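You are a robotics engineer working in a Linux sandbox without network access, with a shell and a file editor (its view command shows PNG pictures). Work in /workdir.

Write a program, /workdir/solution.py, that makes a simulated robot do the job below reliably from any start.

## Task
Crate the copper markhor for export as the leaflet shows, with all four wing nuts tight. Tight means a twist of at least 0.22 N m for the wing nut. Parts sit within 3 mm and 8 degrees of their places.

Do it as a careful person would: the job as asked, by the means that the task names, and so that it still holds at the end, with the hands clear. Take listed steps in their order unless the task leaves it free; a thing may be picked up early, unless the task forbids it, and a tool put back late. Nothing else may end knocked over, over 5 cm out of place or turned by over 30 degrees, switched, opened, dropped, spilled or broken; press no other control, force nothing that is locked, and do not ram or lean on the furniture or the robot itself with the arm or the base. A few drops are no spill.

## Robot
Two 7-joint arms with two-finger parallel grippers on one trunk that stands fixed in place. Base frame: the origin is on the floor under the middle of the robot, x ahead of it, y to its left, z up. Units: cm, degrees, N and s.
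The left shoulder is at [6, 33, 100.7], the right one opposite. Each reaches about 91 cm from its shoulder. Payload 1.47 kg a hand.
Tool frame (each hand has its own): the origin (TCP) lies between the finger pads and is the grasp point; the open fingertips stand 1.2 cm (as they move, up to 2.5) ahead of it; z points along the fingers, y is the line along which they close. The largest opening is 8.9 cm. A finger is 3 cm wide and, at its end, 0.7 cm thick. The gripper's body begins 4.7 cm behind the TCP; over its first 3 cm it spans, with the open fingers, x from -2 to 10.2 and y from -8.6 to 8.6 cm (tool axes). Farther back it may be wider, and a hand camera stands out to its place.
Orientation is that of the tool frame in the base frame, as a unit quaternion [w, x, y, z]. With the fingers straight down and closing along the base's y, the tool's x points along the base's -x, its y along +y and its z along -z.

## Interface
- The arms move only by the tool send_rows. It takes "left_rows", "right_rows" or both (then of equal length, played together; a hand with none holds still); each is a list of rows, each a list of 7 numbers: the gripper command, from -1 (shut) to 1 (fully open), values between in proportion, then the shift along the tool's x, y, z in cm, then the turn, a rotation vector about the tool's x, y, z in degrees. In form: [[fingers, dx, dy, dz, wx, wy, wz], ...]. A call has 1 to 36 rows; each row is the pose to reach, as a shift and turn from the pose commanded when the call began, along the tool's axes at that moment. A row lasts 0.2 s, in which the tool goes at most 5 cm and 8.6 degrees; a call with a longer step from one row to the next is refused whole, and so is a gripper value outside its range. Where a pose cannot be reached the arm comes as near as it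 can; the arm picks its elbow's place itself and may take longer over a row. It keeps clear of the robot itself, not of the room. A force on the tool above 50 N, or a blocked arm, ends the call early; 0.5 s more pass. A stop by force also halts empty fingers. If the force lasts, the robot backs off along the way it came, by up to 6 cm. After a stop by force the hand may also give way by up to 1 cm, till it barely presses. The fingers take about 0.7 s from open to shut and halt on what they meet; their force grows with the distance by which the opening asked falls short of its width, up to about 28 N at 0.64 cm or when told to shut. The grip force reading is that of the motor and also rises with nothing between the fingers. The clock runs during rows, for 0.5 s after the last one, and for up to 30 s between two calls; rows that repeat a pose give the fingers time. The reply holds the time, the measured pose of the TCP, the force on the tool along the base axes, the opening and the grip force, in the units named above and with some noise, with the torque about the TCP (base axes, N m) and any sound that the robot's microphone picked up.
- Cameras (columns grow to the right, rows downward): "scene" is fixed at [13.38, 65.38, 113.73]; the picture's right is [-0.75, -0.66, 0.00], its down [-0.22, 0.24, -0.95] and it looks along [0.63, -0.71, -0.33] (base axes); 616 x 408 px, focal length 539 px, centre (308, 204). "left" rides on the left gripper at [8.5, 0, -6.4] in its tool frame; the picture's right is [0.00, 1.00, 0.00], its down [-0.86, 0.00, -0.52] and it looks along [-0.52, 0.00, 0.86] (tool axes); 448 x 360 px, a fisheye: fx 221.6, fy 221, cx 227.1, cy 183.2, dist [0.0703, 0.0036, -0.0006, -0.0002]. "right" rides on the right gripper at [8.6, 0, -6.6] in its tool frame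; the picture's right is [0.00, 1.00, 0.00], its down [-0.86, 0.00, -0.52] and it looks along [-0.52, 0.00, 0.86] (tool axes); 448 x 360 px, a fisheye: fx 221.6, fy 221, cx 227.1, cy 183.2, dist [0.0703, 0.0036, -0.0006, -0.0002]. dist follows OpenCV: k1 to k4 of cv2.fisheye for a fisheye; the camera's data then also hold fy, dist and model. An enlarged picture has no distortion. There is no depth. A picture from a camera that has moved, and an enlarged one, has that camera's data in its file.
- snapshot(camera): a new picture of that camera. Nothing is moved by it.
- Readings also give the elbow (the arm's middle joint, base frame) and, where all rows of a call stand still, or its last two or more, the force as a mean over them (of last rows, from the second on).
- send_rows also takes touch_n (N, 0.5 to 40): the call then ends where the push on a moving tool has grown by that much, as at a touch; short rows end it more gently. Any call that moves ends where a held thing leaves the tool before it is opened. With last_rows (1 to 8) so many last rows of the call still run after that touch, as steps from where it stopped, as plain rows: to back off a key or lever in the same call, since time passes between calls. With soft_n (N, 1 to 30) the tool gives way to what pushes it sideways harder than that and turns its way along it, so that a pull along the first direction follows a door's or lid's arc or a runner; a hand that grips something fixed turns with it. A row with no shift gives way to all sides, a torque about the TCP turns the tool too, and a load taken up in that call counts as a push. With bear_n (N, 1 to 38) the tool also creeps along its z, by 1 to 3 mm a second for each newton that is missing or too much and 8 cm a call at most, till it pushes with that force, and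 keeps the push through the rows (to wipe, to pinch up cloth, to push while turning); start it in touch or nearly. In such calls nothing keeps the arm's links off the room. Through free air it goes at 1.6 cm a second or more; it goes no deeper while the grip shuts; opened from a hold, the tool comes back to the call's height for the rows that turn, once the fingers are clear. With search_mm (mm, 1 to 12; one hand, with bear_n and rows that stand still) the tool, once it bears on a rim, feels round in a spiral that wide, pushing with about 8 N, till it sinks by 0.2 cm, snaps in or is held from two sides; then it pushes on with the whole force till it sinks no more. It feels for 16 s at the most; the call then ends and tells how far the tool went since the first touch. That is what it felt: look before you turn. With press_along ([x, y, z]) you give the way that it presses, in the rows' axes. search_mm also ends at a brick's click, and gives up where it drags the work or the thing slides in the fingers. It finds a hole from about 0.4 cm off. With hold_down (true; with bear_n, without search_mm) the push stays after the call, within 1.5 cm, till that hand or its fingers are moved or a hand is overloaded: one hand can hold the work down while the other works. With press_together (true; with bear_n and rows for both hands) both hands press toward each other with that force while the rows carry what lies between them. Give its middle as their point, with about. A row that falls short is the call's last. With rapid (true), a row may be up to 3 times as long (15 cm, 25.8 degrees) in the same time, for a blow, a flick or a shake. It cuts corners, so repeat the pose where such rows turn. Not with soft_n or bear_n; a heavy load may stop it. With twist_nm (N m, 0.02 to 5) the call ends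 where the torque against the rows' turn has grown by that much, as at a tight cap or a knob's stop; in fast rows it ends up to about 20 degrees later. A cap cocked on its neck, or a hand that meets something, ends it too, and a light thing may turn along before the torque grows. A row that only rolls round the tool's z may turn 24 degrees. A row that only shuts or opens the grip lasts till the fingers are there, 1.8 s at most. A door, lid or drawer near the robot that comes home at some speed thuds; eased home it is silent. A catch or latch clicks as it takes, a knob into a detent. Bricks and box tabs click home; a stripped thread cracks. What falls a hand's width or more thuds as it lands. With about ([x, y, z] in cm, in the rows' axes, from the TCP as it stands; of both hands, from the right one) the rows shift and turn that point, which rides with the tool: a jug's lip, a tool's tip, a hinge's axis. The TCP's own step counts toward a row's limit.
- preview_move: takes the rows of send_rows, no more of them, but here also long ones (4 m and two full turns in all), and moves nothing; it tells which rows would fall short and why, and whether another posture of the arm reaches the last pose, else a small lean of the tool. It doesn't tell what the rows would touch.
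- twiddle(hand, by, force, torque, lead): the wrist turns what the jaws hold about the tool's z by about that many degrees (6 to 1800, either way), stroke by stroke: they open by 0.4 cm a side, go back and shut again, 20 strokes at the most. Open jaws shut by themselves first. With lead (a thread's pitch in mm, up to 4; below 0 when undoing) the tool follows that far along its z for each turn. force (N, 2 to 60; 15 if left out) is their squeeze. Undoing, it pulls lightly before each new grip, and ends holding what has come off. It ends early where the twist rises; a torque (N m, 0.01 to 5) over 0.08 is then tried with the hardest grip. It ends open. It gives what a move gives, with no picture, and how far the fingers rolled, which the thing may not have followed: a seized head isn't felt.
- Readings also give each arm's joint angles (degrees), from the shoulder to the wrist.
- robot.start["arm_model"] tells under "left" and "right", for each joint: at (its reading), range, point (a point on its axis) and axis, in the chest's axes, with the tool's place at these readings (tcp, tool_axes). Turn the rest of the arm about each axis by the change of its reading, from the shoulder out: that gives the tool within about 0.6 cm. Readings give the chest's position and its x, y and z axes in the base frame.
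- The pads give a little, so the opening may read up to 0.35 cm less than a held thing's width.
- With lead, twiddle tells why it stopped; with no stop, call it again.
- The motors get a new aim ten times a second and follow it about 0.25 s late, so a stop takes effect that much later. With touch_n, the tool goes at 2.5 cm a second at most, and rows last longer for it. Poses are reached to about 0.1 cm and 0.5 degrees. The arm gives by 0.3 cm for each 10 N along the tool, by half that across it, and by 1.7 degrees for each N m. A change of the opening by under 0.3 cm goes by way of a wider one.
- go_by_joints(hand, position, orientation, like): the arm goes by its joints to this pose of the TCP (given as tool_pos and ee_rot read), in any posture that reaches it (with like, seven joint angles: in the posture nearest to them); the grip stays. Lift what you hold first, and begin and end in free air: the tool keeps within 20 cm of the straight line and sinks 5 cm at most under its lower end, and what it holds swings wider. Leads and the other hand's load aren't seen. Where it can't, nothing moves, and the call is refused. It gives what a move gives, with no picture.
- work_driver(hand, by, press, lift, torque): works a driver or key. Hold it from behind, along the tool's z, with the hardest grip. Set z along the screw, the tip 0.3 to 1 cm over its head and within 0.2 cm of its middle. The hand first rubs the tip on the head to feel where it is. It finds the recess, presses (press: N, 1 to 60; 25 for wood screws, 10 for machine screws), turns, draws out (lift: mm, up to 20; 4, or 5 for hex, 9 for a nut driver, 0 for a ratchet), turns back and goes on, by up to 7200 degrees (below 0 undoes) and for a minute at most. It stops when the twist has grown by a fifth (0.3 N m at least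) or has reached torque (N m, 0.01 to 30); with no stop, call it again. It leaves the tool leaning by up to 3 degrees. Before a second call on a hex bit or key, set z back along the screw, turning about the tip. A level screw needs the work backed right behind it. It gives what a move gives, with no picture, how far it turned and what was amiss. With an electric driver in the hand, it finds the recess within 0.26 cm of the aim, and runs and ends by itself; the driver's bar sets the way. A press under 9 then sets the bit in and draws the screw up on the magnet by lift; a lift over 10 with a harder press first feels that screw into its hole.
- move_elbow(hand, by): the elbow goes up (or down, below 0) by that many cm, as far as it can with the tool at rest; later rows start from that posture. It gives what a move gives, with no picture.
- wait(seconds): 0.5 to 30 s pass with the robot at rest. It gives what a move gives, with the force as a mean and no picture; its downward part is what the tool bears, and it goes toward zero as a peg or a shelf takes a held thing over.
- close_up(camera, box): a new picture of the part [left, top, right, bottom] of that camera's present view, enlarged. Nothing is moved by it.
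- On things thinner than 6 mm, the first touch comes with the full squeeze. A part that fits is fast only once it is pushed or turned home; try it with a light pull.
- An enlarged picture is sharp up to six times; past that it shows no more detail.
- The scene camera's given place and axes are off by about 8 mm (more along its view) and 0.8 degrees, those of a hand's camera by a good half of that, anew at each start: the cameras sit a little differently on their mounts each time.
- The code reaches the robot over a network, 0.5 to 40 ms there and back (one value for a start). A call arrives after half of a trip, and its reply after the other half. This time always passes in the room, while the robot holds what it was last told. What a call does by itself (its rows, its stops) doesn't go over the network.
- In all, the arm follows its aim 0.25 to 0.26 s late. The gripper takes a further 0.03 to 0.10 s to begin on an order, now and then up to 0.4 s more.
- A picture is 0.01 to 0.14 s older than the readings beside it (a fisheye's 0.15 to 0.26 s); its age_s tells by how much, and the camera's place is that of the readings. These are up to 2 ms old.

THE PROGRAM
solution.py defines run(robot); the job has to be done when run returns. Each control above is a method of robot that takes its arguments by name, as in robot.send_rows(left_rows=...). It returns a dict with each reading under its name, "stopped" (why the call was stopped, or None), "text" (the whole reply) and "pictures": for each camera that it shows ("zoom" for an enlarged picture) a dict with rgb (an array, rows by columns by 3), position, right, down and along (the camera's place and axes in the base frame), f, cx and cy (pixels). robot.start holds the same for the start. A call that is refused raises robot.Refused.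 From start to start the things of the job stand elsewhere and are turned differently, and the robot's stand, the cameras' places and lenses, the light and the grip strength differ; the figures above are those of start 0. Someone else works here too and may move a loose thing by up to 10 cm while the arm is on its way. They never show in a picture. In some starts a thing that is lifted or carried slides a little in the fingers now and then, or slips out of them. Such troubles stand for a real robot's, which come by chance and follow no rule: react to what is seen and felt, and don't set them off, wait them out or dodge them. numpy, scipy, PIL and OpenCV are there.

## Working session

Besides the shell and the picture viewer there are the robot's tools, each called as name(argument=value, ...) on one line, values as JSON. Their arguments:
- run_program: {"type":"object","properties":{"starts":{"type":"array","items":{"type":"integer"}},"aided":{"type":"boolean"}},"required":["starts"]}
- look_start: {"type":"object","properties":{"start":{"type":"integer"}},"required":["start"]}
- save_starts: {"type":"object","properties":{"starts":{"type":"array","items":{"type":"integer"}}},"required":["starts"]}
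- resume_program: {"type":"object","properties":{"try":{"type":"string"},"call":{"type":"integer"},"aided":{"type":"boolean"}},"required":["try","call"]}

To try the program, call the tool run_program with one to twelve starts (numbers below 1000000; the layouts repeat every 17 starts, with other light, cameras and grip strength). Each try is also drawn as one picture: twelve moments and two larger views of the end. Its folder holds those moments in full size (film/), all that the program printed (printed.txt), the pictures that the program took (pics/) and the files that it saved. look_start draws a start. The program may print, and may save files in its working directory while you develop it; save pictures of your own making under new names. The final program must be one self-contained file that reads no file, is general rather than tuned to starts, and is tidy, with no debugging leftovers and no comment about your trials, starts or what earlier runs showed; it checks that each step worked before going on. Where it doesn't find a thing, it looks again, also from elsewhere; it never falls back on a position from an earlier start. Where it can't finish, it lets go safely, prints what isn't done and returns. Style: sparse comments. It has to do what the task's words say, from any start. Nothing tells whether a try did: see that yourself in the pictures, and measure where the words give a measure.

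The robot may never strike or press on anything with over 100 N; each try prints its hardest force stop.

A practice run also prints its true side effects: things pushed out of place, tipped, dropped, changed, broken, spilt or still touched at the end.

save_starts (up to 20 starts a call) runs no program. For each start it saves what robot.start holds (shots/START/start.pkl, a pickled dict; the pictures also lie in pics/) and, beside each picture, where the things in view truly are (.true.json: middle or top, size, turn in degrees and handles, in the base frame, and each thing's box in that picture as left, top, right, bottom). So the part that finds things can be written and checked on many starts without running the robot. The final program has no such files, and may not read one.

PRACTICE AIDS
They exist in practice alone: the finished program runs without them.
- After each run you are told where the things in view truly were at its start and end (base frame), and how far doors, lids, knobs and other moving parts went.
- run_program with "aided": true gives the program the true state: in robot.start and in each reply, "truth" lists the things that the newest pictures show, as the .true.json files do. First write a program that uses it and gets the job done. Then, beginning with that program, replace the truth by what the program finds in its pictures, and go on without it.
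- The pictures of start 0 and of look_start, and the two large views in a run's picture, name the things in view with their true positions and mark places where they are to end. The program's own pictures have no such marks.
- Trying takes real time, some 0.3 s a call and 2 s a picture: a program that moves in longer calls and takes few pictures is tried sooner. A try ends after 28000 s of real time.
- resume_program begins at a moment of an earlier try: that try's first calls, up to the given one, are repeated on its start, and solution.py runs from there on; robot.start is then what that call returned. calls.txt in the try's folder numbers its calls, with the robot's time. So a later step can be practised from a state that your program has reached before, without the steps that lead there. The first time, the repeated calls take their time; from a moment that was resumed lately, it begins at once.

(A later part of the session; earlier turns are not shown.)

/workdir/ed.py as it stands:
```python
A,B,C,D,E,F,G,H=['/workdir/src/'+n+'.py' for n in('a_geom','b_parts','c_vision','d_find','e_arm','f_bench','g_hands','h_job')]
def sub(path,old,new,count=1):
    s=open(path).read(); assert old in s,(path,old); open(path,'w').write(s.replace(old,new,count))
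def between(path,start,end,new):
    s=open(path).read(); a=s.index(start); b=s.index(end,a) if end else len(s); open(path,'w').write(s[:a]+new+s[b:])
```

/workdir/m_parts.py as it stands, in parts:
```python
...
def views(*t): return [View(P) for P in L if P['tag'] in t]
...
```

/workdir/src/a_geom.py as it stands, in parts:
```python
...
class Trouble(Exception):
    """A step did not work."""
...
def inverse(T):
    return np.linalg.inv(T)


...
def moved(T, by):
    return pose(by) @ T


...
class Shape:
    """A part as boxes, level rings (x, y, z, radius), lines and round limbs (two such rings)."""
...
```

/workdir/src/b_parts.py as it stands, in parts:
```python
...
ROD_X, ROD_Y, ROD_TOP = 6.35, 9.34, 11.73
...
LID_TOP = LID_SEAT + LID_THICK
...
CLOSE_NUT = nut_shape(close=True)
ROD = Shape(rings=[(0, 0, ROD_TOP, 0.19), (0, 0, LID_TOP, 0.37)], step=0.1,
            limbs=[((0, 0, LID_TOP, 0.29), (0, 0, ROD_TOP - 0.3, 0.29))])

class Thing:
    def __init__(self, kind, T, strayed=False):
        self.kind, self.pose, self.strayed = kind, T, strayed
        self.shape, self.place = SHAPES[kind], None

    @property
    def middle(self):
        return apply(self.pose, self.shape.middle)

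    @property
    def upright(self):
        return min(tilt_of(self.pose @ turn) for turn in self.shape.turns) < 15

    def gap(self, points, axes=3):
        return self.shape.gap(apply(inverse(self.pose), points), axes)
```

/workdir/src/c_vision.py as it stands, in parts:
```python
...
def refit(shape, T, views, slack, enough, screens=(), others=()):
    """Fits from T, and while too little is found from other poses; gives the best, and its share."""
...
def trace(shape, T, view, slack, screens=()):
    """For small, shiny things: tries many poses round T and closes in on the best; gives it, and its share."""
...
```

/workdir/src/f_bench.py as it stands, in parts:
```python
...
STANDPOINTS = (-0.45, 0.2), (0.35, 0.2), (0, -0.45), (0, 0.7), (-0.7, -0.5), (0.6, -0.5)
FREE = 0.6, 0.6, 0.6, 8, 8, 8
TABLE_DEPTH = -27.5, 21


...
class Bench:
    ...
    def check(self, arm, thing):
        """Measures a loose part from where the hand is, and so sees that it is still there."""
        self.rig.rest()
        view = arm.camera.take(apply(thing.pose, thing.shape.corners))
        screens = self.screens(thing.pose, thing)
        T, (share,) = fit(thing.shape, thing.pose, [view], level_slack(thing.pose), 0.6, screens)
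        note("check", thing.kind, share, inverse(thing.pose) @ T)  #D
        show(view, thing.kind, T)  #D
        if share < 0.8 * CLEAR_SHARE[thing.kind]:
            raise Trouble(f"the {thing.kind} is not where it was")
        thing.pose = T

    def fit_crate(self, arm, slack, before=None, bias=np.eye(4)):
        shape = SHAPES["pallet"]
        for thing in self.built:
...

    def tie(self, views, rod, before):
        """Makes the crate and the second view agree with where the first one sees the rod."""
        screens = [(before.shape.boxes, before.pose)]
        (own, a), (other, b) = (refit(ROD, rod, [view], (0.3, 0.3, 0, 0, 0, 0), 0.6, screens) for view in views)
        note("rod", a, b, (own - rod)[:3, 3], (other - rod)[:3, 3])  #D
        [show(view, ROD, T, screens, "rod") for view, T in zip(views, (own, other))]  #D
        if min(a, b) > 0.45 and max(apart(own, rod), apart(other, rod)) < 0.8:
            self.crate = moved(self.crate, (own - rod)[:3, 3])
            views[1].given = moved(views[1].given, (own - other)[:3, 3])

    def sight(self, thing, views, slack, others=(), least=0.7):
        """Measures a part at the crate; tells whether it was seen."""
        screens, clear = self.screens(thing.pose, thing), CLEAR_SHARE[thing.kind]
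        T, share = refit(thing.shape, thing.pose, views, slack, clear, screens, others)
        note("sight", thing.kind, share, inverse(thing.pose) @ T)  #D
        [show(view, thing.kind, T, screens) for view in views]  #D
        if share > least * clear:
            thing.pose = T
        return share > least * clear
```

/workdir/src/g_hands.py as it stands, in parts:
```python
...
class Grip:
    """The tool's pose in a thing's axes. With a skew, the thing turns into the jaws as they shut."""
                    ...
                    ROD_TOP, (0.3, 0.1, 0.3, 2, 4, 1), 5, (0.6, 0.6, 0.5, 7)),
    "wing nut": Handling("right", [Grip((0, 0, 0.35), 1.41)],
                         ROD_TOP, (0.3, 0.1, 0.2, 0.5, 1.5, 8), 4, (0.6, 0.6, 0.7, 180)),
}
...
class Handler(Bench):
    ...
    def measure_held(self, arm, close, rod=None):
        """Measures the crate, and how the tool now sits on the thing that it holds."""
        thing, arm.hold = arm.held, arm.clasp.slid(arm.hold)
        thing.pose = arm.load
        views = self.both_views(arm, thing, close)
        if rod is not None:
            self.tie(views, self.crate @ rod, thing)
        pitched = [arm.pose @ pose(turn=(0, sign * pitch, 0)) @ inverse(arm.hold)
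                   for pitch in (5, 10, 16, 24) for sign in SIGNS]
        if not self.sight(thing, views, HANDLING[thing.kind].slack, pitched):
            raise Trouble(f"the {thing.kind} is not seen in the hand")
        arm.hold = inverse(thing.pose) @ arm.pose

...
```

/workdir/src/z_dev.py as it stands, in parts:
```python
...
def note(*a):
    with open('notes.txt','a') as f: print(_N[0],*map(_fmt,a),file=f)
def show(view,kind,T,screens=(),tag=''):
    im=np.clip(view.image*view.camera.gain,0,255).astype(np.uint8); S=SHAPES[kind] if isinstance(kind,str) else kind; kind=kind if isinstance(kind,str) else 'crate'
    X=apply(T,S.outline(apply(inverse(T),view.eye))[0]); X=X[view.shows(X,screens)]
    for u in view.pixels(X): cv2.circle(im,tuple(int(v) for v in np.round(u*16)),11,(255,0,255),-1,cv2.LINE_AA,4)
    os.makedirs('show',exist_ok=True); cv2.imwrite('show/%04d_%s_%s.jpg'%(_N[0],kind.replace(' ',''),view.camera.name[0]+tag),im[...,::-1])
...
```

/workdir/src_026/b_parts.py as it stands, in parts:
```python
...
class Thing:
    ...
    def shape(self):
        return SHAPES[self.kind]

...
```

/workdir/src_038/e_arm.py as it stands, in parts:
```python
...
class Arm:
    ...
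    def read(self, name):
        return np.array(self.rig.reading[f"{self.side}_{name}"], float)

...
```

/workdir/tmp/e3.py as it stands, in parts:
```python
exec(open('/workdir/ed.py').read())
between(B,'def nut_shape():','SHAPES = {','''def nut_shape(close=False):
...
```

View /workdir/tmp/a.png

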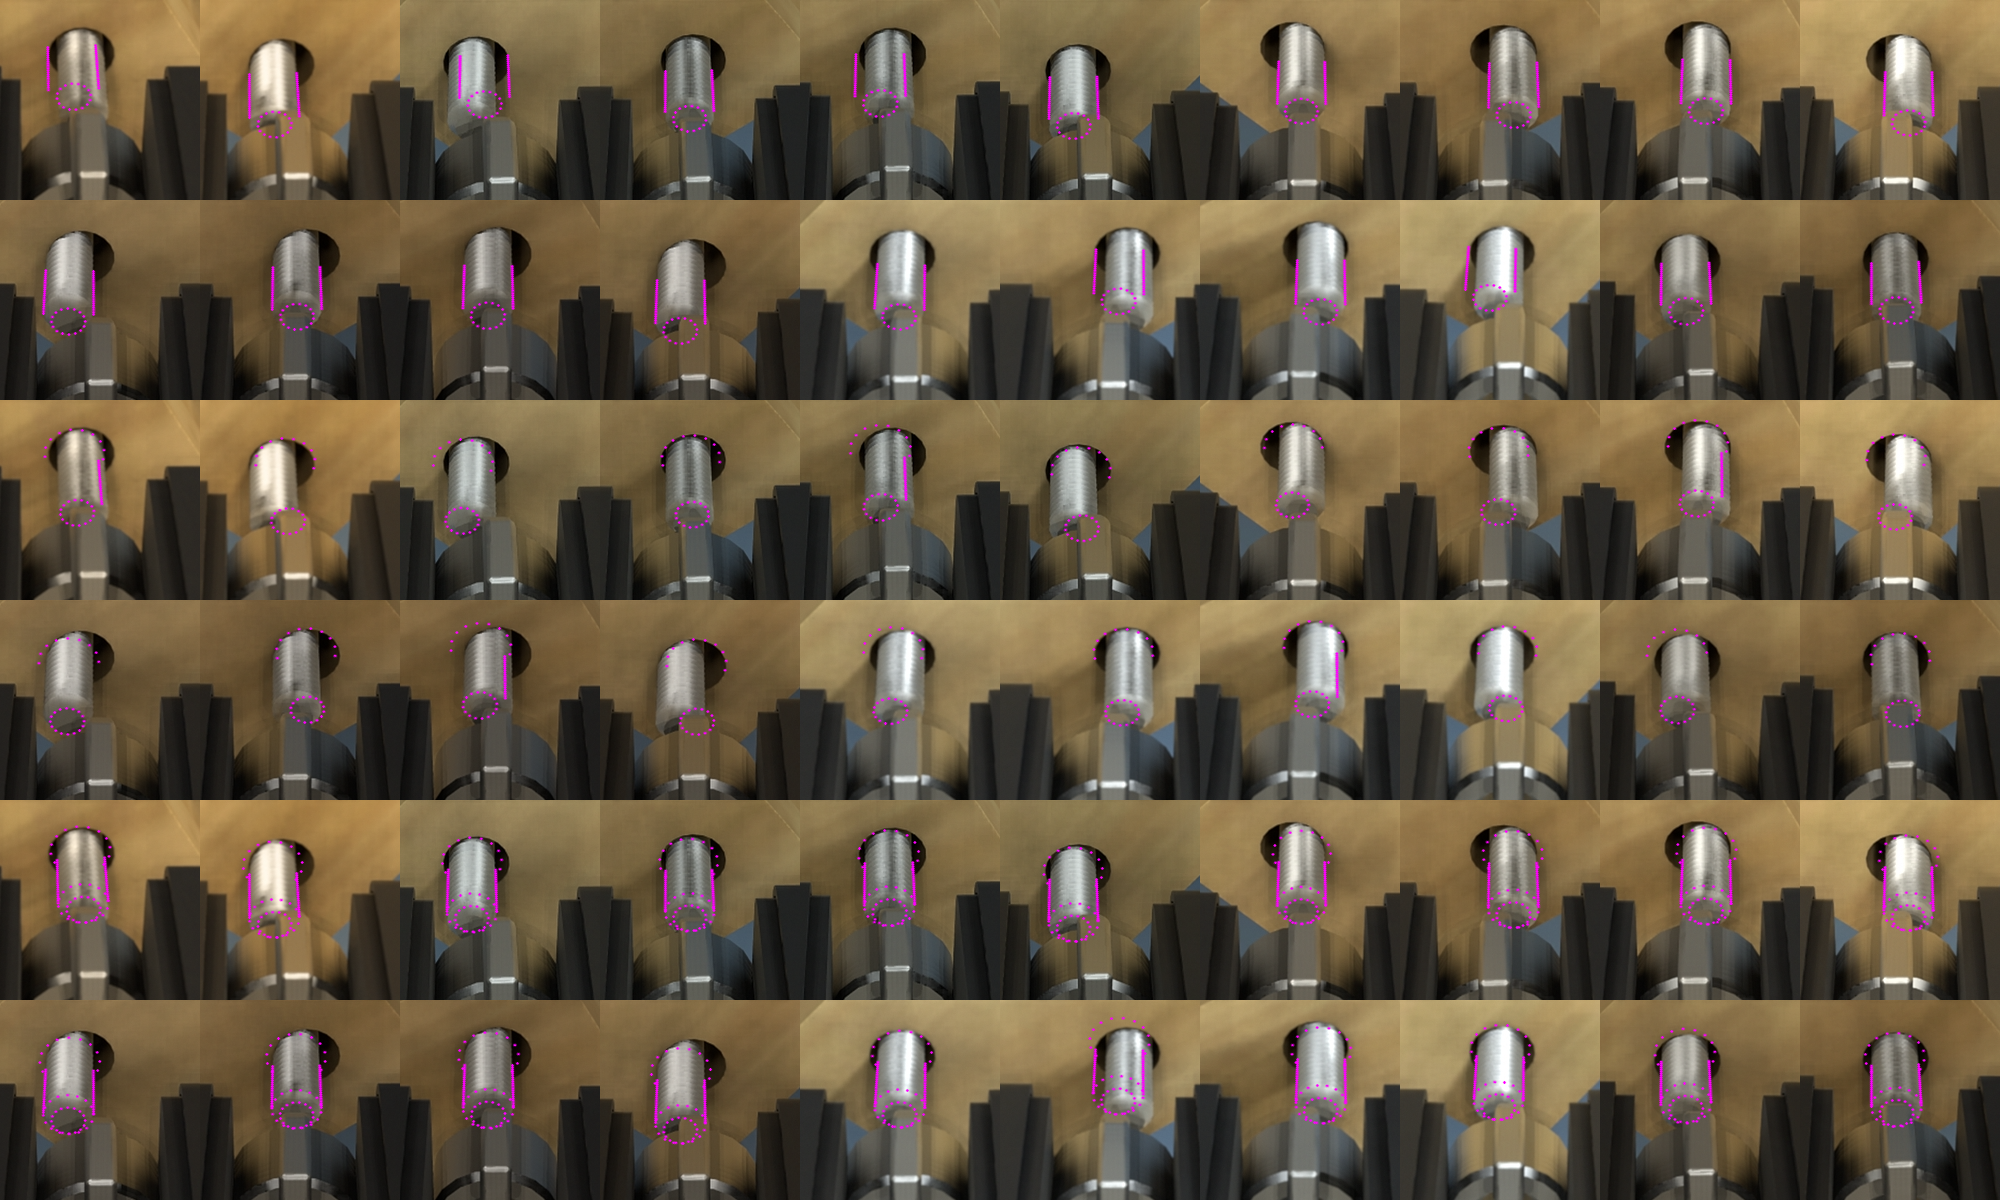

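```bash
cd /workdir; cat > tmp/e4.py <<'E'
exec(open('/workdir/ed.py').read())
between(B,'ROD = Shape(','\n\nclass Thing','''ROD = Shape(rings=[(0, 0, ROD_TOP - 0.15, 0.2), (0, 0, ROD_TOP - 0.26, 0.3), (0, 0, LID_TOP - 0.1, 0.38)], step=0.1,
            limbs=[((0, 0, LID_TOP + 0.1, 0.3), (0, 0, ROD_TOP - 0.27, 0.3))],
            cover=[[-0.2, 0.2, -0.2, 0.2, LID_TOP, ROD_TOP - 0.27]])
''')
between(F,'    def tie(self','    def sight(self','''    def find_rod(self, view, rod, nut):
        """Makes the crate agree with where the view, past the nut, shows this rod."""
        screens = [(nut.shape.boxes + [-0.12, 0.12], nut.pose)]
        T, share = trace(ROD, rod, view, (0.25, 0.25, 0, 0, 0, 0), screens)
        note("rod", share, (T - rod)[:3, 3])  #D
        show(view, ROD, T, screens, "rod")  #D
        if share > 0.6:
            self.crate = moved(self.crate, (T - rod)[:3, 3])

''')
sub(F,'''        T, share = refit(thing.shape, thing.pose, views, slack, clear, screens, others)
''','''        if thing.kind == "wing nut":
            T, share = trace(CLOSE_NUT, thing.pose, views[0], NUT_SLACK)
        else:
            T, share = refit(thing.shape, thing.pose, views, slack, clear, screens, others)
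''')
sub(F,'FREE = 0.6, 0.6, 0.6, 8, 8, 8\n','FREE = 0.6, 0.6, 0.6, 8, 8, 8\nNUT_SLACK = 0.3, 0.15, 0.08, 1, 2, 10\n')
sub(F,'''            raise Trouble(f"the {thing.kind} is not where it was")
''','''            raise Trouble(f"the {thing.kind} is not where it was")
        if thing.kind == "wing nut" and thing.upright:
            T, share = trace(CLOSE_NUT, T, view, (0.2, 0.2, 0, 0, 0, 5), screens)
            note("traced", share, inverse(thing.pose) @ T)  #D
''')
sub(G,'self.tie(views, self.crate @ rod, thing)','self.find_rod(views[0], self.crate @ rod, thing)')
sub(G,'ROD_TOP, (0.3, 0.1, 0.2, 0.5, 1.5, 8), 4, (0.6, 0.6, 0.7, 180)),','ROD_TOP, NUT_SLACK, 4, (0.6, 0.6, 0.7, 180)),')
sub(G,'''[Grip((0, 0, 0.35), 1.41)],
                         ROD_TOP,''','''[Grip((0, 0, 0.35), 1.41)], ROD_TOP,''')
E
python3 tmp/e4.py; w(){ awk -v a=$2 -v b=$3 '$1>=a&&$1<=b' runs/039_start$1/notes.txt | grep -v -E '   shares|crate (left|right)' | cut -c1-170; echo; }; w 201 412 470; w 210 430 500; w 200 600 650; w 205 835 880; w 210 880 925
```

```text
412 sight short slat 0.90 <0.04 0.08 0.01|0.7 -0.5 0.3>
412 ends [-5.15 -0.42 0.74 6.05 -0.42 0.55]
414   ~ out of reach
419 sight short slat 0.88 <-0.05 0.04 -0.00|-0.5 1.0 0.4>
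420   ~ out of reach
421   ~ out of reach
422   ~ out of reach
423   ~ out of reach
424   ~ out of reach
425   ~ out of reach
426   ~ out of reach
426 swept <0.76 -0.83 0.68|-0.3 0.2 0.0> [0.10 -0.10 0.30]
430 sight short slat 0.93 <-0.03 -0.01 -0.04|-1.0 0.4 0.5>
430 ends [-4.86 -0.88 0.70 6.34 -0.87 0.58]
434   ~ out of reach
434 TROUBLE the left arm did not get where it was sent
458 guess short slat 0.72 [67.07 20.67 75.58] 0.34
467 examine short slat 0.99 [67.12 20.66 75.71] 0.34

432 check short slat 1.00 <-0.04 -0.01 0.00|0.0 0.0 0.0>
436 gripped short slat 0.58 <-0.11 0.02 -0.05|-0.2 -0.2 0.2> [0.30 -0.50 -1.20]
445 sight short slat 0.79 <-0.16 -0.04 -1.18|0.7 -14.9 0.1>
448 swept <0.07 0.11 -0.56|0.4 -5.3 0.1> [0.80 3.10 1.90]
452 sight short slat 0.79 <-0.07 -0.04 0.04|2.5 -0.0 -0.2>
452 ends [-5.59 0.11 -1.05 5.57 0.09 -0.01]
456 TROUBLE the left arm did not get where it was sent
457 TROUBLE the left arm did not get where it was sent
480 guess short slat 0.86 [54.53 18.16 75.58] 0.88
489 examine short slat 0.97 [54.55 18.15 75.76] 0.29
489 choose short slat left <2.40 0.00 4.17|180.0 0.0 0.0> <57.35 4.41 76.08|0.0 0.0 0.6> 0.60
494 check short slat 0.99 <-0.04 -0.01 -0.00|0.0 0.0 -0.0>
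497 gripped short slat 0.58 <0.05 -0.09 -0.05|-0.0 0.1 0.0> [0.50 -0.10 -0.50]

609 check wing nut 1.00 <-0.13 -0.10 0.00|0.0 0.0 -0.6>
613 gripped wing nut 0.00 <-0.01 0.19 0.01|0.1 -0.1 -0.4> [0.10 0.80 -0.40]
615 TROUBLE the wing nut was not gripped
630 guess wing nut 0.64 [52.11 -20.85 74.77] 7.44
639 examine wing nut 0.97 [52.21 -20.80 74.92] 0.60
639 choose wing nut right <0.00 0.00 2.85|180.0 0.0 0.0> <50.75 -14.32 84.66|0.0 0.0 -0.0> 0.06
650 check wing nut 0.94 <0.00 0.01 0.00|0.0 0.0 -0.5>

841 check wing nut 0.99 <-0.13 -0.22 0.00|0.0 0.0 -4.7>
845 gripped wing nut 0.00 <-0.06 0.11 0.01|0.1 0.1 0.2> [0.20 0.10 0.30]
847 TROUBLE the wing nut was not gripped
862 guess wing nut 0.65 [58.34 -44.90 74.71] 4.02
871 examine wing nut 0.95 [58.42 -44.91 74.94] 0.33
871 choose wing nut right <0.00 0.00 2.85|180.0 0.0 0.0> <51.21 4.61 84.60|0.0 0.0 -0.6> 0.68

885 check wing nut 1.00 <-0.32 -0.17 0.00|0.0 0.0 4.5>
888 gripped wing nut 0.00 <-0.05 0.05 -0.14|-0.1 -0.1 0.0> [-0.30 0.40 0.20]
890 TROUBLE the wing nut was not gripped
905 guess wing nut 0.73 [64.65 -20.06 74.54] 5.68
914 examine wing nut 0.97 [64.61 -20.18 74.95] 0.71
914 choose wing nut right <0.00 0.00 2.85|180.0 0.0 0.0> <51.13 -14.07 84.61|0.0 0.0 1.0> 0.18
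925 check wing nut 0.93 <0.18 -0.01 0.00|0.0 0.0 -0.2>
```

```bash
cd /workdir; w(){ awk -v a=$2 -v b=$3 '$1>=a&&$1<=b' runs/039_start$1/notes.txt | grep -v -E '   shares|crate (right)' | cut -c1-170; echo; }; w 201 372 412; w 201 467 600; t(){ awk -v a=$2 -v b=$3 '$1>=a&&$1<=b' runs/039_start$1/texts.txt | grep -v -E 'close_up|snapshot' | sed -E 's/\| right_tool_pos.*chest axes: [^|]*//; s/left_//g; s/\| (wrist_torque|gripper_force|elbow)[^|]*//g' | cut -c1-520; echo; }; t 201 403 408; t 210 445 462
```

```text
375 check short slat 0.84 <-0.14 -0.10 0.00|0.0 0.0 0.0>
378 gripped short slat 0.61 <0.04 -0.04 0.06|0.0 -0.0 0.2> [-0.40 -0.50 -0.50]
384 crate left 0.76 <57.18 -5.18 73.73|0.0 0.0 1.1>
387 sight short slat 0.94 <-1.20 0.04 0.29|0.1 5.5 0.3>
390 swept <0.02 0.05 -1.61|0.1 -0.1 -0.4> [-0.70 -0.90 -0.30]
394 sight short slat 0.85 <-0.17 0.07 0.69|0.6 7.1 0.2>
394 ends [-5.71 0.11 -0.24 5.41 0.02 -1.59]
398 crate left 0.70 <57.13 -5.19 73.75|0.0 0.0 1.2>
401 sight short slat 0.95 <-0.08 0.00 -0.08|-0.2 1.4 0.5>
402   ~ out of reach
403   ~ out of reach
404   ~ out of reach
405   ~ out of reach
406   ~ out of reach
407   ~ out of reach
408   ~ out of reach
408 swept <0.41 -0.48 0.64|0.2 1.5 0.3> [0.30 -0.50 -0.50]
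412 sight short slat 0.90 <0.04 0.08 0.01|0.7 -0.5 0.3>
412 ends [-5.15 -0.42 0.74 6.05 -0.42 0.55]

467 examine short slat 0.99 [67.12 20.66 75.71] 0.34
475 crate left 0.80 <57.02 -4.79 74.04|-0.1 0.1 1.3>
477 sight markhor 0.59 <0.01 -0.03 0.12|-0.0 -1.3 0.3>
477   off markhor [0.00 0.02 0.21 1.29]
477   off markhor [0.00 0.02 0.21 1.29]
477 == 8 built; real 805 s, clock 524
477 choose short slat left <2.40 0.00 4.17|180.0 0.0 0.0> <57.43 -14.51 76.07|-0.0 -0.0 -178.7> 0.70
483 check short slat 1.00 <0.01 -0.01 -0.00|0.0 -0.0 -0.1>
486 gripped short slat 0.60 <0.06 0.07 0.03|0.1 0.1 0.2> [-0.90 0.20 -0.20]
492 crate left 0.74 <57.17 -5.18 73.77|0.0 0.0 1.1>
495 sight short slat 0.95 <-0.11 0.06 -0.03|0.1 -0.6 0.3>
497 swept <0.03 0.07 -1.59|-0.1 -0.4 0.1> [-0.50 0.60 0.00]
501 sight short slat 0.95 <-0.03 0.00 0.01|-0.9 1.0 0.2>
501 ends [-5.60 -0.00 -1.54 5.60 0.00 -1.64]
502 down <-0.06 -0.06 0.04|-0.0 0.2 0.0> [0.50 -0.60 1.40]
506 crate left 0.73 <57.19 -5.18 73.75|0.0 0.0 1.1>
509 sight short slat 0.94 <-0.06 -0.00 0.08|-0.8 -0.1 0.0>
509   off short slat [0.04 0.03 0.11 0.81]
509 == 9 built; real 869 s, clock 568
509 choose short slat left <2.40 0.00 4.17|180.0 0.0 0.0> <57.01 4.16 75.95|0.0 0.0 1.1> 0.60
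515 check short slat 0.99 <-0.12 -0.06 0.00|0.0 0.0 -0.3>
518 gripped short slat 0.61 <0.00 0.10 0.06|0.1 0.1 0.1> [1.20 -0.60 0.70]
524 crate left 0.76 <57.19 -5.10 73.82|0.0 0.0 1.2>
527 sight short slat 0.85 <-0.06 -0.14 0.05|0.4 -0.3 0.0>
530 swept <0.03 0.03 -1.64|-0.2 -0.5 -0.2> [0.40 0.30 0.10]
534 sight short slat 0.91 <-0.01 -0.19 0.08|0.9 0.4 0.2>
534 ends [-5.59 0.01 -1.56 5.61 0.00 -1.55]
535 down <0.07 0.03 0.08|0.3 -0.1 0.0> [-0.20 -0.10 0.60]
539 crate left 0.74 <57.17 -5.08 73.80|0.0 0.0 1.1>
542 sight short slat 0.93 <-0.01 0.03 0.02|0.0 0.1 -0.1>
542   off short slat [0.01 0.02 0.05 0.15]
542 == 10 built; real 928 s, clock 606
542 choose long slat left <3.90 0.49 4.11|164.0 0.0 0.0> <50.82 -5.21 79.70|0.0 0.0 -88.9> 0.32
548 check long slat 0.97 <-0.18 -0.05 -0.01|0.0 0.0 0.0>
551 gripped long slat 0.85 <-0.03 -0.05 -0.33|0.4 -0.3 -0.0> [-8.10 -0.70 6.70]
553 TROUBLE the long slat was not gripped
570 gone long slat [86.29 23.67 75.63]
570 guess long slat 0.85 [86.89 23.47 74.09] 93.21
579 examine long slat 0.82 [86.92 23.52 74.18] 91.30
579 guess long slat 0.59 [83.96 24.88 75.61] 0.49
588 examine long slat 0.65 [83.94 25.07 75.89] 0.43
593 pulled [-5.00 0.00 0.00] <89.09 29.54 76.71|166.3 -0.0 68.9> [-3.31 -0.05 0.12] [2.10 -1.60 2.20]

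403 send_rows {} clock: 441.0 | tool_pos: [54.13, -14.54, 87.99] | ee_rot: [-0.098, -0.008, 0.995, 0.0] | contact_force: [0.4, -0.2, -0.1] | gripper_width: 0.61 | joint angles: [37.3, 68.0, 20.1, 25.5, -10.4, 95.7, -133.0] | left hand out of reach, approached as far as the arm can: row 2 (row 2: the arm is stretched; short by 0.4 cm and 4.0 degrees) 
404 send_rows {} clock: 442.1 | tool_pos: [54.05, -14.49, 87.98] | ee_rot: [-0.1, -0.008, 0.995, 0.0] | contact_force: [0.5, 0.0, 0.0] | gripper_width: 0.61 | joint angles: [36.9, 67.3, 20.3, 26.9, -10.4, 95.3, -132.9] | left hand out of reach, approached as far as the arm can: row 2 (row 2: the arm is stretched; short by 0.4 cm and 3.0 degrees) 
405 send_rows {} clock: 443.0 | tool_pos: [54.03, -14.41, 87.98] | ee_rot: [-0.099, -0.008, 0.995, 0.0] | contact_force: [0.3, 0.7, -0.3] | gripper_width: 0.61 | joint angles: [36.1, 65.3, 20.6, 30.8, -10.4, 93.5, -132.7] | left hand out of reach, approached as far as the arm can: row 2 (row 2: the arm is stretched; short by 0.5 cm and 3.0 degrees) 
406 send_rows {} clock: 444.0 | tool_pos: [53.99, -14.36, 87.95] | ee_rot: [-0.105, -0.008, 0.994, 0.0] | contact_force: [0.3, -0.2, 0.0] | gripper_width: 0.61 | joint angles: [37.2, 68.5, 20.3, 24.6, -10.1, 96.7, -133.2] | left hand out of reach, approached as far as the arm can: row 2 (row 2: the arm is stretched; short by 0.5 cm and 3.0 degrees) 
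407 send_rows {'touch_n': 6} clock: 445.9 | tool_pos: [53.87, -14.24, 88.0] | ee_rot: [-0.109, -0.007, 0.994, -0.003] | contact_force: [1.3, -0.3, -0.5] | gripper_width: 0.61 | joint angles: [38.5, 72.1, 20.1, 17.4, -10.0, 100.2, -133.9] | left hand out of reach, approached as far as the arm can: row 6 (row 6: the arm is stretched; short by 0.3 cm and 1.0 degrees) 
408 send_rows {'touch_n': 6} clock: 446.6 | tool_pos: [53.87, -14.24, 88.01] | ee_rot: [-0.109, -0.007, 0.994, -0.003] | contact_force: [0.3, -0.5, -0.5] | gripper_width: 0.61 | joint angles: [38.6, 72.5, 20.1, 16.5, -10.0, 100.5, -133.9] | left hand out of reach, approached as far as the arm can: row 1 (row 1: the arm is stretched; short by 0.9 cm and 6.0 degrees) 

446 send_rows {} clock: 521.5 | tool_pos: [60.46, 4.06, 89.21] | ee_rot: [0.005, 0.996, 0.008, -0.094] | contact_force: [-1.9, -0.7, 0.4] | gripper_width: 0.58 | joint angles: [30.1, 41.6, -6.5, 68.6, 9.6, 79.7, 23.4] 
447 send_rows {} clock: 522.4 | tool_pos: [60.52, 4.14, 89.22] | ee_rot: [0.006, 0.996, 0.007, -0.093] | contact_force: [-1.6, -1.7, -0.5] | gripper_width: 0.58 | joint angles: [30.0, 41.6, -6.5, 68.6, 9.6, 79.6, 23.1] 
448 send_rows {'touch_n': 6} clock: 525.7 | tool_pos: [60.44, 4.5, 87.87] | ee_rot: [0.003, 0.996, 0.011, -0.085] | contact_force: [0.8, 3.1, 1.9] | gripper_width: 0.58 | joint angles: [30.4, 40.8, -6.8, 72.2, 9.2, 76.2, 23.2] | stopped in row 14 (left hand): the force on the tool changed by as much as was asked; the commanded pose now lies on the row's line, as far along as the tool got
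449 wait {'seconds': 0.5} clock: 526.7 | tool_pos: [60.43, 4.43, 87.88] | ee_rot: [0.004, 0.996, 0.011, -0.088] | contact_force: [0.1, 3.5, 2.8] | mean force: [0.26, 3.44, 2.8] | gripper_width: 0.58 | joint angles: [30.3, 41.1, -6.7, 71.8, 9.3, 76.6, 23.3] 
453 send_rows {} clock: 527.8 | tool_pos: [60.34, 4.23, 89.07] | ee_rot: [0.007, 0.996, 0.013, -0.09] | contact_force: [-0.4, -0.7, -0.7] | gripper_width: 0.58 | joint angles: [30.1, 40.6, -6.5, 70.6, 9.6, 78.3, 23.6] 
454 send_rows {} clock: 528.8 | tool_pos: [60.41, 4.34, 92.34] | ee_rot: [0.006, 0.996, 0.013, -0.09] | contact_force: [0.8, 0.3, -1.0] | gripper_width: 0.58 | joint angles: [29.8, 39.7, -6.5, 66.5, 9.2, 83.1, 24.1] 
455 send_rows {} clock: 529.9 | tool_pos: [61.39, 4.52, 91.61] | ee_rot: [0.025, 0.991, 0.0, -0.134] | contact_force: [-0.1, 0.6, -1.6] | gripper_width: 0.58 | joint angles: [26.1, 47.7, -4.7, 54.2, 11.9, 91.5, 21.4] 
456 send_rows {} clock: 530.8 | tool_pos: [61.23, 4.57, 90.0] | ee_rot: [0.024, 0.991, 0.0, -0.128] | contact_force: [-4.8, 0.7, 15.4] | gripper_width: 0.58 | joint angles: [26.6, 46.4, -4.8, 59.1, 11.7, 87.3, 21.0] 
457 send_rows {} clock: 531.6 | tool_pos: [61.15, 4.74, 90.42] | ee_rot: [0.022, 0.991, 0.0, -0.136] | contact_force: [0.3, -0.7, -0.2] | gripper_width: 0.58 | joint angles: [26.3, 47.1, -4.7, 57.1, 11.7, 89.5, 21.2] 
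458 send_rows {} clock: 532.4 | tool_pos: [61.26, 4.77, 91.44] | ee_rot: [0.021, 0.99, 0.0, -0.137] | contact_force: [0.2, -0.2, 0.0] | gripper_width: 0.58 | joint angles: [26.1, 47.5, -4.6, 54.8, 11.6, 91.5, 21.5] 
459 send_rows {} clock: 535.9 | tool_pos: [57.34, 16.82, 80.73] | ee_rot: [-0.014, 0.957, -0.257, -0.133] | contact_force: [-0.2, 0.5, -0.7] | gripper_width: 0.58 | joint angles: [20.6, 35.4, -3.5, 92.6, 1.2, 67.2, -13.2] 
460 send_rows {} clock: 536.6 | tool_pos: [57.19, 16.72, 79.79] | ee_rot: [-0.011, 0.957, -0.257, -0.137] | contact_force: [-0.4, 0.0, -0.8] | gripper_width: 0.58 | joint angles: [20.5, 36.6, -3.3, 92.5, 1.4, 66.8, -13.3] 
461 send_rows {'touch_n': 3} clock: 537.9 | tool_pos: [57.23, 16.78, 78.61] | ee_rot: [-0.012, 0.957, -0.256, -0.137] | contact_force: [0.8, 0.3, -0.9] | gripper_width: 0.58 | joint angles: [20.4, 37.5, -3.2, 93.0, 1.4, 65.2, -13.2] | stopped in row 2 (left hand): the force on the tool changed by as much as was asked; the commanded pose now lies on the row's line, as far along as the tool got
462 send_rows {} clock: 538.8 | tool_pos: [57.23, 16.78, 78.62] | ee_rot: [-0.012, 0.957, -0.256, -0.137] | contact_force: [-0.1, -0.9, 0.0] | mean force: [0.44, -0.21, 0.22] | gripper_width: 1.59 | joint angles: [20.4, 37.5, -3.2, 93.0, 1.4, 65.3, -13.2] 
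```

```bash
cd /workdir; w(){ awk -v a=$2 -v b=$3 '$1>=a&&$1<=b' runs/039_start$1/notes.txt | grep -v -E '   shares|crate (right|left)' | cut -c1-170; echo; }; w 208 916 945;  w 208 1048 1740; w 206 843 900; w 206 965 1135
```

```text
916 sight wing nut 0.69 <0.65 -0.24 0.31|12.3 -14.1 47.3>
916   off wing nut [0.83 0.52 2.26 31.73]
916 TROUBLE the wing nut does not sit in its place
930 choose wing nut right <0.00 0.00 2.85|180.0 0.0 0.0> <50.47 -14.98 84.65|0.0 0.0 1.5> 0.38
941 check wing nut 0.98 <-0.26 0.24 0.00|0.0 0.0 -3.2>
945 gripped wing nut 1.41 <-0.01 0.01 0.00|0.0 -0.3 -0.1> [0.10 1.80 0.30]

1048 sight wing nut 0.95 <0.04 0.06 0.01|-0.0 -0.6 0.6>
1048   off wing nut [0.05 0.06 0.30 30.72]
1048 == 18 built; real 1931 s, clock 1164
1059 guess wing nut 0.62 [72.16 -17.67 74.85] 18.04
1068 examine wing nut 0.61 [72.10 -17.53 74.20] 2.24
1068 guess wing nut 0.37 [50.12 -17.72 84.00] 97.31
1077 examine wing nut 0.39 [51.02 -17.15 85.03] 88.68
1077 guess wing nut 0.34 [66.20 -10.81 74.57] 3.94
1086 examine wing nut 0.54 [66.62 -12.53 74.87] 1.86
1086 guess wing nut 0.31 [64.09 -16.71 84.25] 117.30
1095 examine wing nut 0.45 [66.71 -15.76 74.17] 3.66
1104 guess wing nut 0.42 [64.99 -16.55 74.93] 101.57
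1113 examine wing nut 0.62 [65.48 -15.29 75.55] 3.06
1113 guess wing nut 0.37 [71.66 -17.26 74.80] 131.73
1122 examine wing nut 0.61 [72.38 -17.53 74.16] 1.65
1122 guess wing nut 0.34 [66.95 -15.80 74.30] 105.84
1131 examine wing nut 0.58 [65.50 -15.33 75.36] 0.90
1140 guess wing nut 0.38 [66.20 -12.12 75.54] 1.31
1149 examine wing nut 0.64 [65.99 -12.44 75.40] 2.31
1149 guess wing nut 0.37 [66.08 -2.96 75.47] 1.54
1158 examine wing nut 0.43 [65.28 -2.16 75.03] 5.50
1158 guess wing nut 0.36 [52.71 -17.34 85.34] 110.55
1167 examine wing nut 0.46 [49.29 -18.30 74.65] 88.41
1167 guess wing nut 0.35 [65.81 -15.02 74.16] 126.10
1176 examine wing nut 0.52 [66.62 -12.64 74.94] 1.62
1186 guess wing nut 0.44 [56.10 36.04 74.40] 116.66
1195 examine wing nut 0.79 [59.47 35.67 74.19] 1.61
1200 pulled [5.00 0.00 0.00] <54.61 34.18 76.75|-128.7 -74.3 -53.3> [6.12 0.07 0.01] [-0.30 1.10 -0.80]
1212 guess wing nut 0.57 [62.84 27.37 74.46] 18.80
1221 examine wing nut 0.70 [59.53 26.03 74.39] 0.99
1221 guess wing nut 0.39 [59.41 35.68 74.38] 8.18
1230 examine wing nut 0.76 [59.55 35.69 74.19] 3.82
1235 pulled [5.00 0.00 0.00] <55.55 33.72 76.62|-94.8 -94.8 -48.3> [3.79 0.02 0.01] [1.60 -0.40 2.10]
1247 guess wing nut 0.45 [56.92 35.73 74.63] 101.76
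1256 examine wing nut 0.75 [59.50 35.66 74.41] 1.43
1256 guess wing nut 0.44 [59.49 35.67 74.09] 2.18
1265 examine wing nut 0.77 [62.98 35.67 74.16] 1.45
1270 pulled [-5.00 0.00 0.00] <66.12 34.18 76.75|-128.7 -74.3 -53.3> [-6.08 0.04 0.06] [-0.20 -0.40 -0.30]
1282 guess wing nut 0.57 [59.46 27.39 74.59] 17.15
1291 examine wing nut 0.74 [62.80 25.98 74.25] 1.95
1291 guess wing nut 0.49 [58.06 35.65 74.49] 8.60
1300 examine wing nut 0.76 [59.53 35.69 74.16] 1.73
1305 pulled [5.00 0.00 0.00] <53.34 33.99 76.62|-121.8 -70.3 -62.1> [0.91 0.20 0.01] [0.10 -0.70 2.40]
1317 guess wing nut 0.48 [62.99 27.36 74.37] 17.11
1326 examine wing nut 0.74 [59.54 25.99 74.16] 4.41
1326 guess wing nut 0.42 [64.38 35.62 74.19] 8.54
1335 examine wing nut 0.74 [59.73 35.72 74.27] 2.40
1335 guess wing nut 0.39 [55.97 36.98 74.25] 83.29
1344 examine wing nut 0.72 [59.45 35.65 74.35] 2.66
1354 guess wing nut 0.60 [72.48 -17.49 74.38] 17.22
1363 examine wing nut 0.64 [75.74 -17.49 74.07] 1.24
1363 guess wing nut 0.36 [65.69 -13.73 74.67] 120.28
1372 examine wing nut 0.51 [66.59 -12.62 74.85] 0.37
1372 guess wing nut 0.35 [64.08 -16.77 84.43] 110.90
1381 examine wing nut 0.44 [64.34 -15.68 84.23] 90.82
1390 guess wing nut 0.45 [77.82 -17.51 74.33] 22.55
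1399 examine wing nut 0.66 [76.31 -17.52 74.55] 1.19
1399 guess wing nut 0.36 [74.72 -17.65 74.62] 7.49
1408 examine wing nut 0.67 [72.49 -17.53 74.52] 0.74
1408 guess wing nut 0.34 [65.95 -15.67 74.65] 98.96
1417 examine wing nut 0.56 [66.59 -12.63 74.92] 2.20
1426 guess wing nut 0.38 [66.12 -12.10 75.32] 5.32
1435 examine wing nut 0.57 [65.97 -12.45 75.33] 3.01
1435 guess wing nut 0.37 [52.71 -17.38 85.30] 110.02
1444 examine wing nut 0.52 [50.27 -18.22 76.33] 116.14
1444 guess wing nut 0.36 [65.28 3.24 84.44] 136.13
1453 examine wing nut 0.45 [65.44 3.59 84.76] 142.02
1453 guess wing nut 0.31 [65.94 -2.91 74.83] 8.65
1462 examine wing nut 0.45 [65.38 -2.70 74.68] 4.21
1472 guess wing nut 0.51 [62.29 36.20 74.31] 113.31
1481 examine wing nut 0.76 [59.43 35.70 74.40] 0.83
1481 choose wing nut left <1.00 0.00 2.62|180.0 0.0 0.0> <63.15 22.66 73.85|0.0 0.0 0.0> -0.13
1486 check wing nut 0.83 <-0.34 0.04 0.00|0.0 -0.0 -0.2>
1491 gripped wing nut 1.25 <-0.03 -0.72 -0.39|0.3 0.1 -0.5> [-1.20 4.70 2.30]
1492   ~ row 3 (left hand): the force on the tool passed its limit at 50 N (the readings are from after the stop) []
1492 TROUBLE the left arm did not get where it was sent
1493   ~ row 2 (left hand): the force on the tool passed its limit at 50 N (the readings are from after the stop) []
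1493 TROUBLE the left arm did not get where it was sent
1494   ~ row 1 (left hand): the held thing left the tool []
1494 TROUBLE the wing nut slipped out of the left hand
1495   ~ row 1 (left hand): the held thing left the tool []
1495 TROUBLE something slipped out of a hand
1512 guess wing nut 0.46 [59.45 35.61 74.14] 4.73
1521 examine wing nut 0.76 [59.53 35.68 74.19] 2.56
1526 pulled [-5.00 0.00 0.00] <62.67 34.19 76.75|-128.7 -74.3 -53.3> [-5.96 0.06 0.36] [-0.70 0.40 -0.10]
1538 guess wing nut 0.42 [62.85 27.26 74.23] 20.33
1547 examine wing nut 0.74 [59.55 25.99 74.18] 4.33
1547 guess wing nut 0.42 [56.96 35.64 74.51] 82.50
1556 examine wing nut 0.76 [59.44 35.68 74.27] 1.34
1556 choose wing nut left <0.64 0.77 2.62|163.1 76.1 0.0> <63.15 22.66 73.85|0.0 0.0 0.0> -0.12
1561 check wing nut 0.32 <-0.22 0.22 -0.00|-0.0 0.0 -0.3>
1561 TROUBLE the wing nut is not where it was
1578 guess wing nut 0.46 [59.44 35.62 74.02] 0.82
1587 examine wing nut 0.77 [59.56 35.70 74.18] 1.53
1592 pulled [-5.00 0.00 0.00] <63.56 33.72 76.62|-94.8 -94.8 -48.3> [-5.93 0.08 0.14] [-0.30 -0.60 0.40]
1604 guess wing nut 0.43 [55.98 27.19 74.36] 76.99
1613 examine wing nut 0.71 [59.22 25.99 74.19] 1.25
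1613 guess wing nut 0.41 [56.96 35.62 74.40] 82.01
1622 examine wing nut 0.77 [59.52 35.67 74.26] 1.29
1622 choose wing nut left <0.64 0.77 2.62|163.1 76.1 0.0> <63.15 22.66 73.85|0.0 0.0 0.0> -0.12
1627 check wing nut 0.35 <-0.30 0.22 0.00|-0.0 0.0 -0.2>
1627 TROUBLE the wing nut is not where it was
1644 guess wing nut 0.42 [56.08 35.93 74.71] 132.83
1653 examine wing nut 0.78 [59.50 35.68 74.11] 1.69
1658 pulled [-5.00 0.00 0.00] <64.70 33.96 76.75|-100.8 -100.8 -41.8> [-7.32 -0.06 0.02] [-0.60 -0.20 2.30]
1670 guess wing nut 0.48 [62.84 27.15 73.95] 16.36
1679 examine wing nut 0.74 [63.00 26.00 74.09] 0.81
1679 guess wing nut 0.45 [59.38 27.19 74.01] 16.70
1688 examine wing nut 0.72 [62.97 25.98 74.21] 0.74
1688 guess wing nut 0.44 [55.91 27.13 74.88] 125.44
1697 examine wing nut 0.74 [59.49 25.96 74.18] 2.91
1697 guess wing nut 0.43 [59.52 35.58 74.07] 1.98
1706 examine wing nut 0.78 [59.54 35.69 74.15] 2.23
1706 TROUBLE the wing nut is out of reach
1721 guess wing nut 0.41 [56.10 35.87 74.86] 126.02
1730 examine wing nut 0.77 [59.49 35.66 74.21] 1.08
1730 choose wing nut left <0.64 -0.77 2.62|163.1 -76.1 -0.0> <63.15 22.66 73.85|0.0 0.0 0.0> -0.15
1735 check wing nut 0.29 <0.00 -0.17 -0.00|0.0 0.0 -0.5>
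1735 TROUBLE the wing nut is not where it was
1735 FAILED Trouble the wing nut is not where it was

843 sight wing nut 0.75 <0.64 -0.60 -1.35|-8.0 -2.5 -24.6>
843   off wing nut [0.56 1.04 2.82 67.02]
843 TROUBLE the wing nut does not sit in its place
858 guess wing nut 0.35 [74.45 16.53 74.87] 127.23
867 examine wing nut 0.66 [74.42 16.42 74.20] 1.62
867 guess wing nut 0.34 [78.09 16.66 74.52] 117.64
876 examine wing nut 0.71 [77.20 16.42 74.24] 1.00
876 guess wing nut 0.33 [67.01 -9.25 74.53] 5.33
885 examine wing nut 0.61 [67.01 -9.40 74.48] 3.77
885 choose wing nut right <0.00 0.00 2.85|180.0 0.0 0.0> <63.67 3.89 84.61|0.0 0.0 0.2> 0.36
897 check wing nut 0.99 <-0.24 -0.23 0.00|0.0 0.0 -0.0>

972 guess wing nut 0.51 [72.30 -17.53 74.31] 15.52
981 examine wing nut 0.70 [72.12 -17.59 74.73] 0.53
981 guess wing nut 0.40 [50.85 -17.18 86.65] 121.87
990 examine wing nut 0.53 [49.00 -21.56 74.69] 4.03
990 guess wing nut 0.34 [66.88 -11.17 74.76] 3.92
999 examine wing nut 0.60 [67.00 -9.70 74.52] 1.42
999 guess wing nut 0.32 [64.69 -16.69 85.28] 135.03
1008 examine wing nut 0.44 [64.83 -16.84 76.38] 90.09
1017 guess wing nut 0.41 [71.63 -17.16 74.29] 125.96
1026 examine wing nut 0.68 [73.09 -17.57 74.81] 0.58
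1026 guess wing nut 0.34 [79.33 -16.96 74.18] 104.49
1035 examine wing nut 0.73 [77.69 -17.59 74.89] 1.00
1044 guess wing nut 0.49 [66.89 3.85 73.93] 116.89
1053 examine wing nut 0.48 [66.29 2.37 74.19] 0.10
1053 guess wing nut 0.43 [66.46 -3.11 75.21] 5.78
1062 examine wing nut 0.45 [66.11 -3.04 74.36] 3.93
1062 guess wing nut 0.33 [67.14 -12.52 74.15] 5.53
1071 examine wing nut 0.73 [67.12 -12.63 74.93] 4.86
1081 guess wing nut 0.76 [57.64 12.86 74.47] 89.55
1090 examine wing nut 0.90 [57.65 12.90 74.72] 90.31
1090 choose wing nut right <-0.62 -1.71 2.00|-83.7 -58.6 -83.7> <76.84 -30.66 74.03|-22.0 22.0 -88.0> 0.40
1096 check wing nut 0.97 <0.02 0.07 0.01|-0.0 1.6 -0.0>
1100 gripped wing nut 3.33 <-0.05 -0.04 -0.10|-0.1 -0.3 0.0> [1.00 0.40 2.20]
1119 examine wing nut 0.93 [76.59 -30.58 74.94] 0.92
1119 choose wing nut right <0.00 0.00 2.85|180.0 0.0 0.0> <63.68 -14.82 84.61|0.0 0.0 0.4> 0.65
1130 check wing nut 1.00 <0.02 -0.03 0.00|0.0 0.0 0.4>
1133 gripped wing nut 1.40 <-0.04 0.02 -0.06|-0.4 0.5 -0.3> [-0.70 0.00 -0.50]
```

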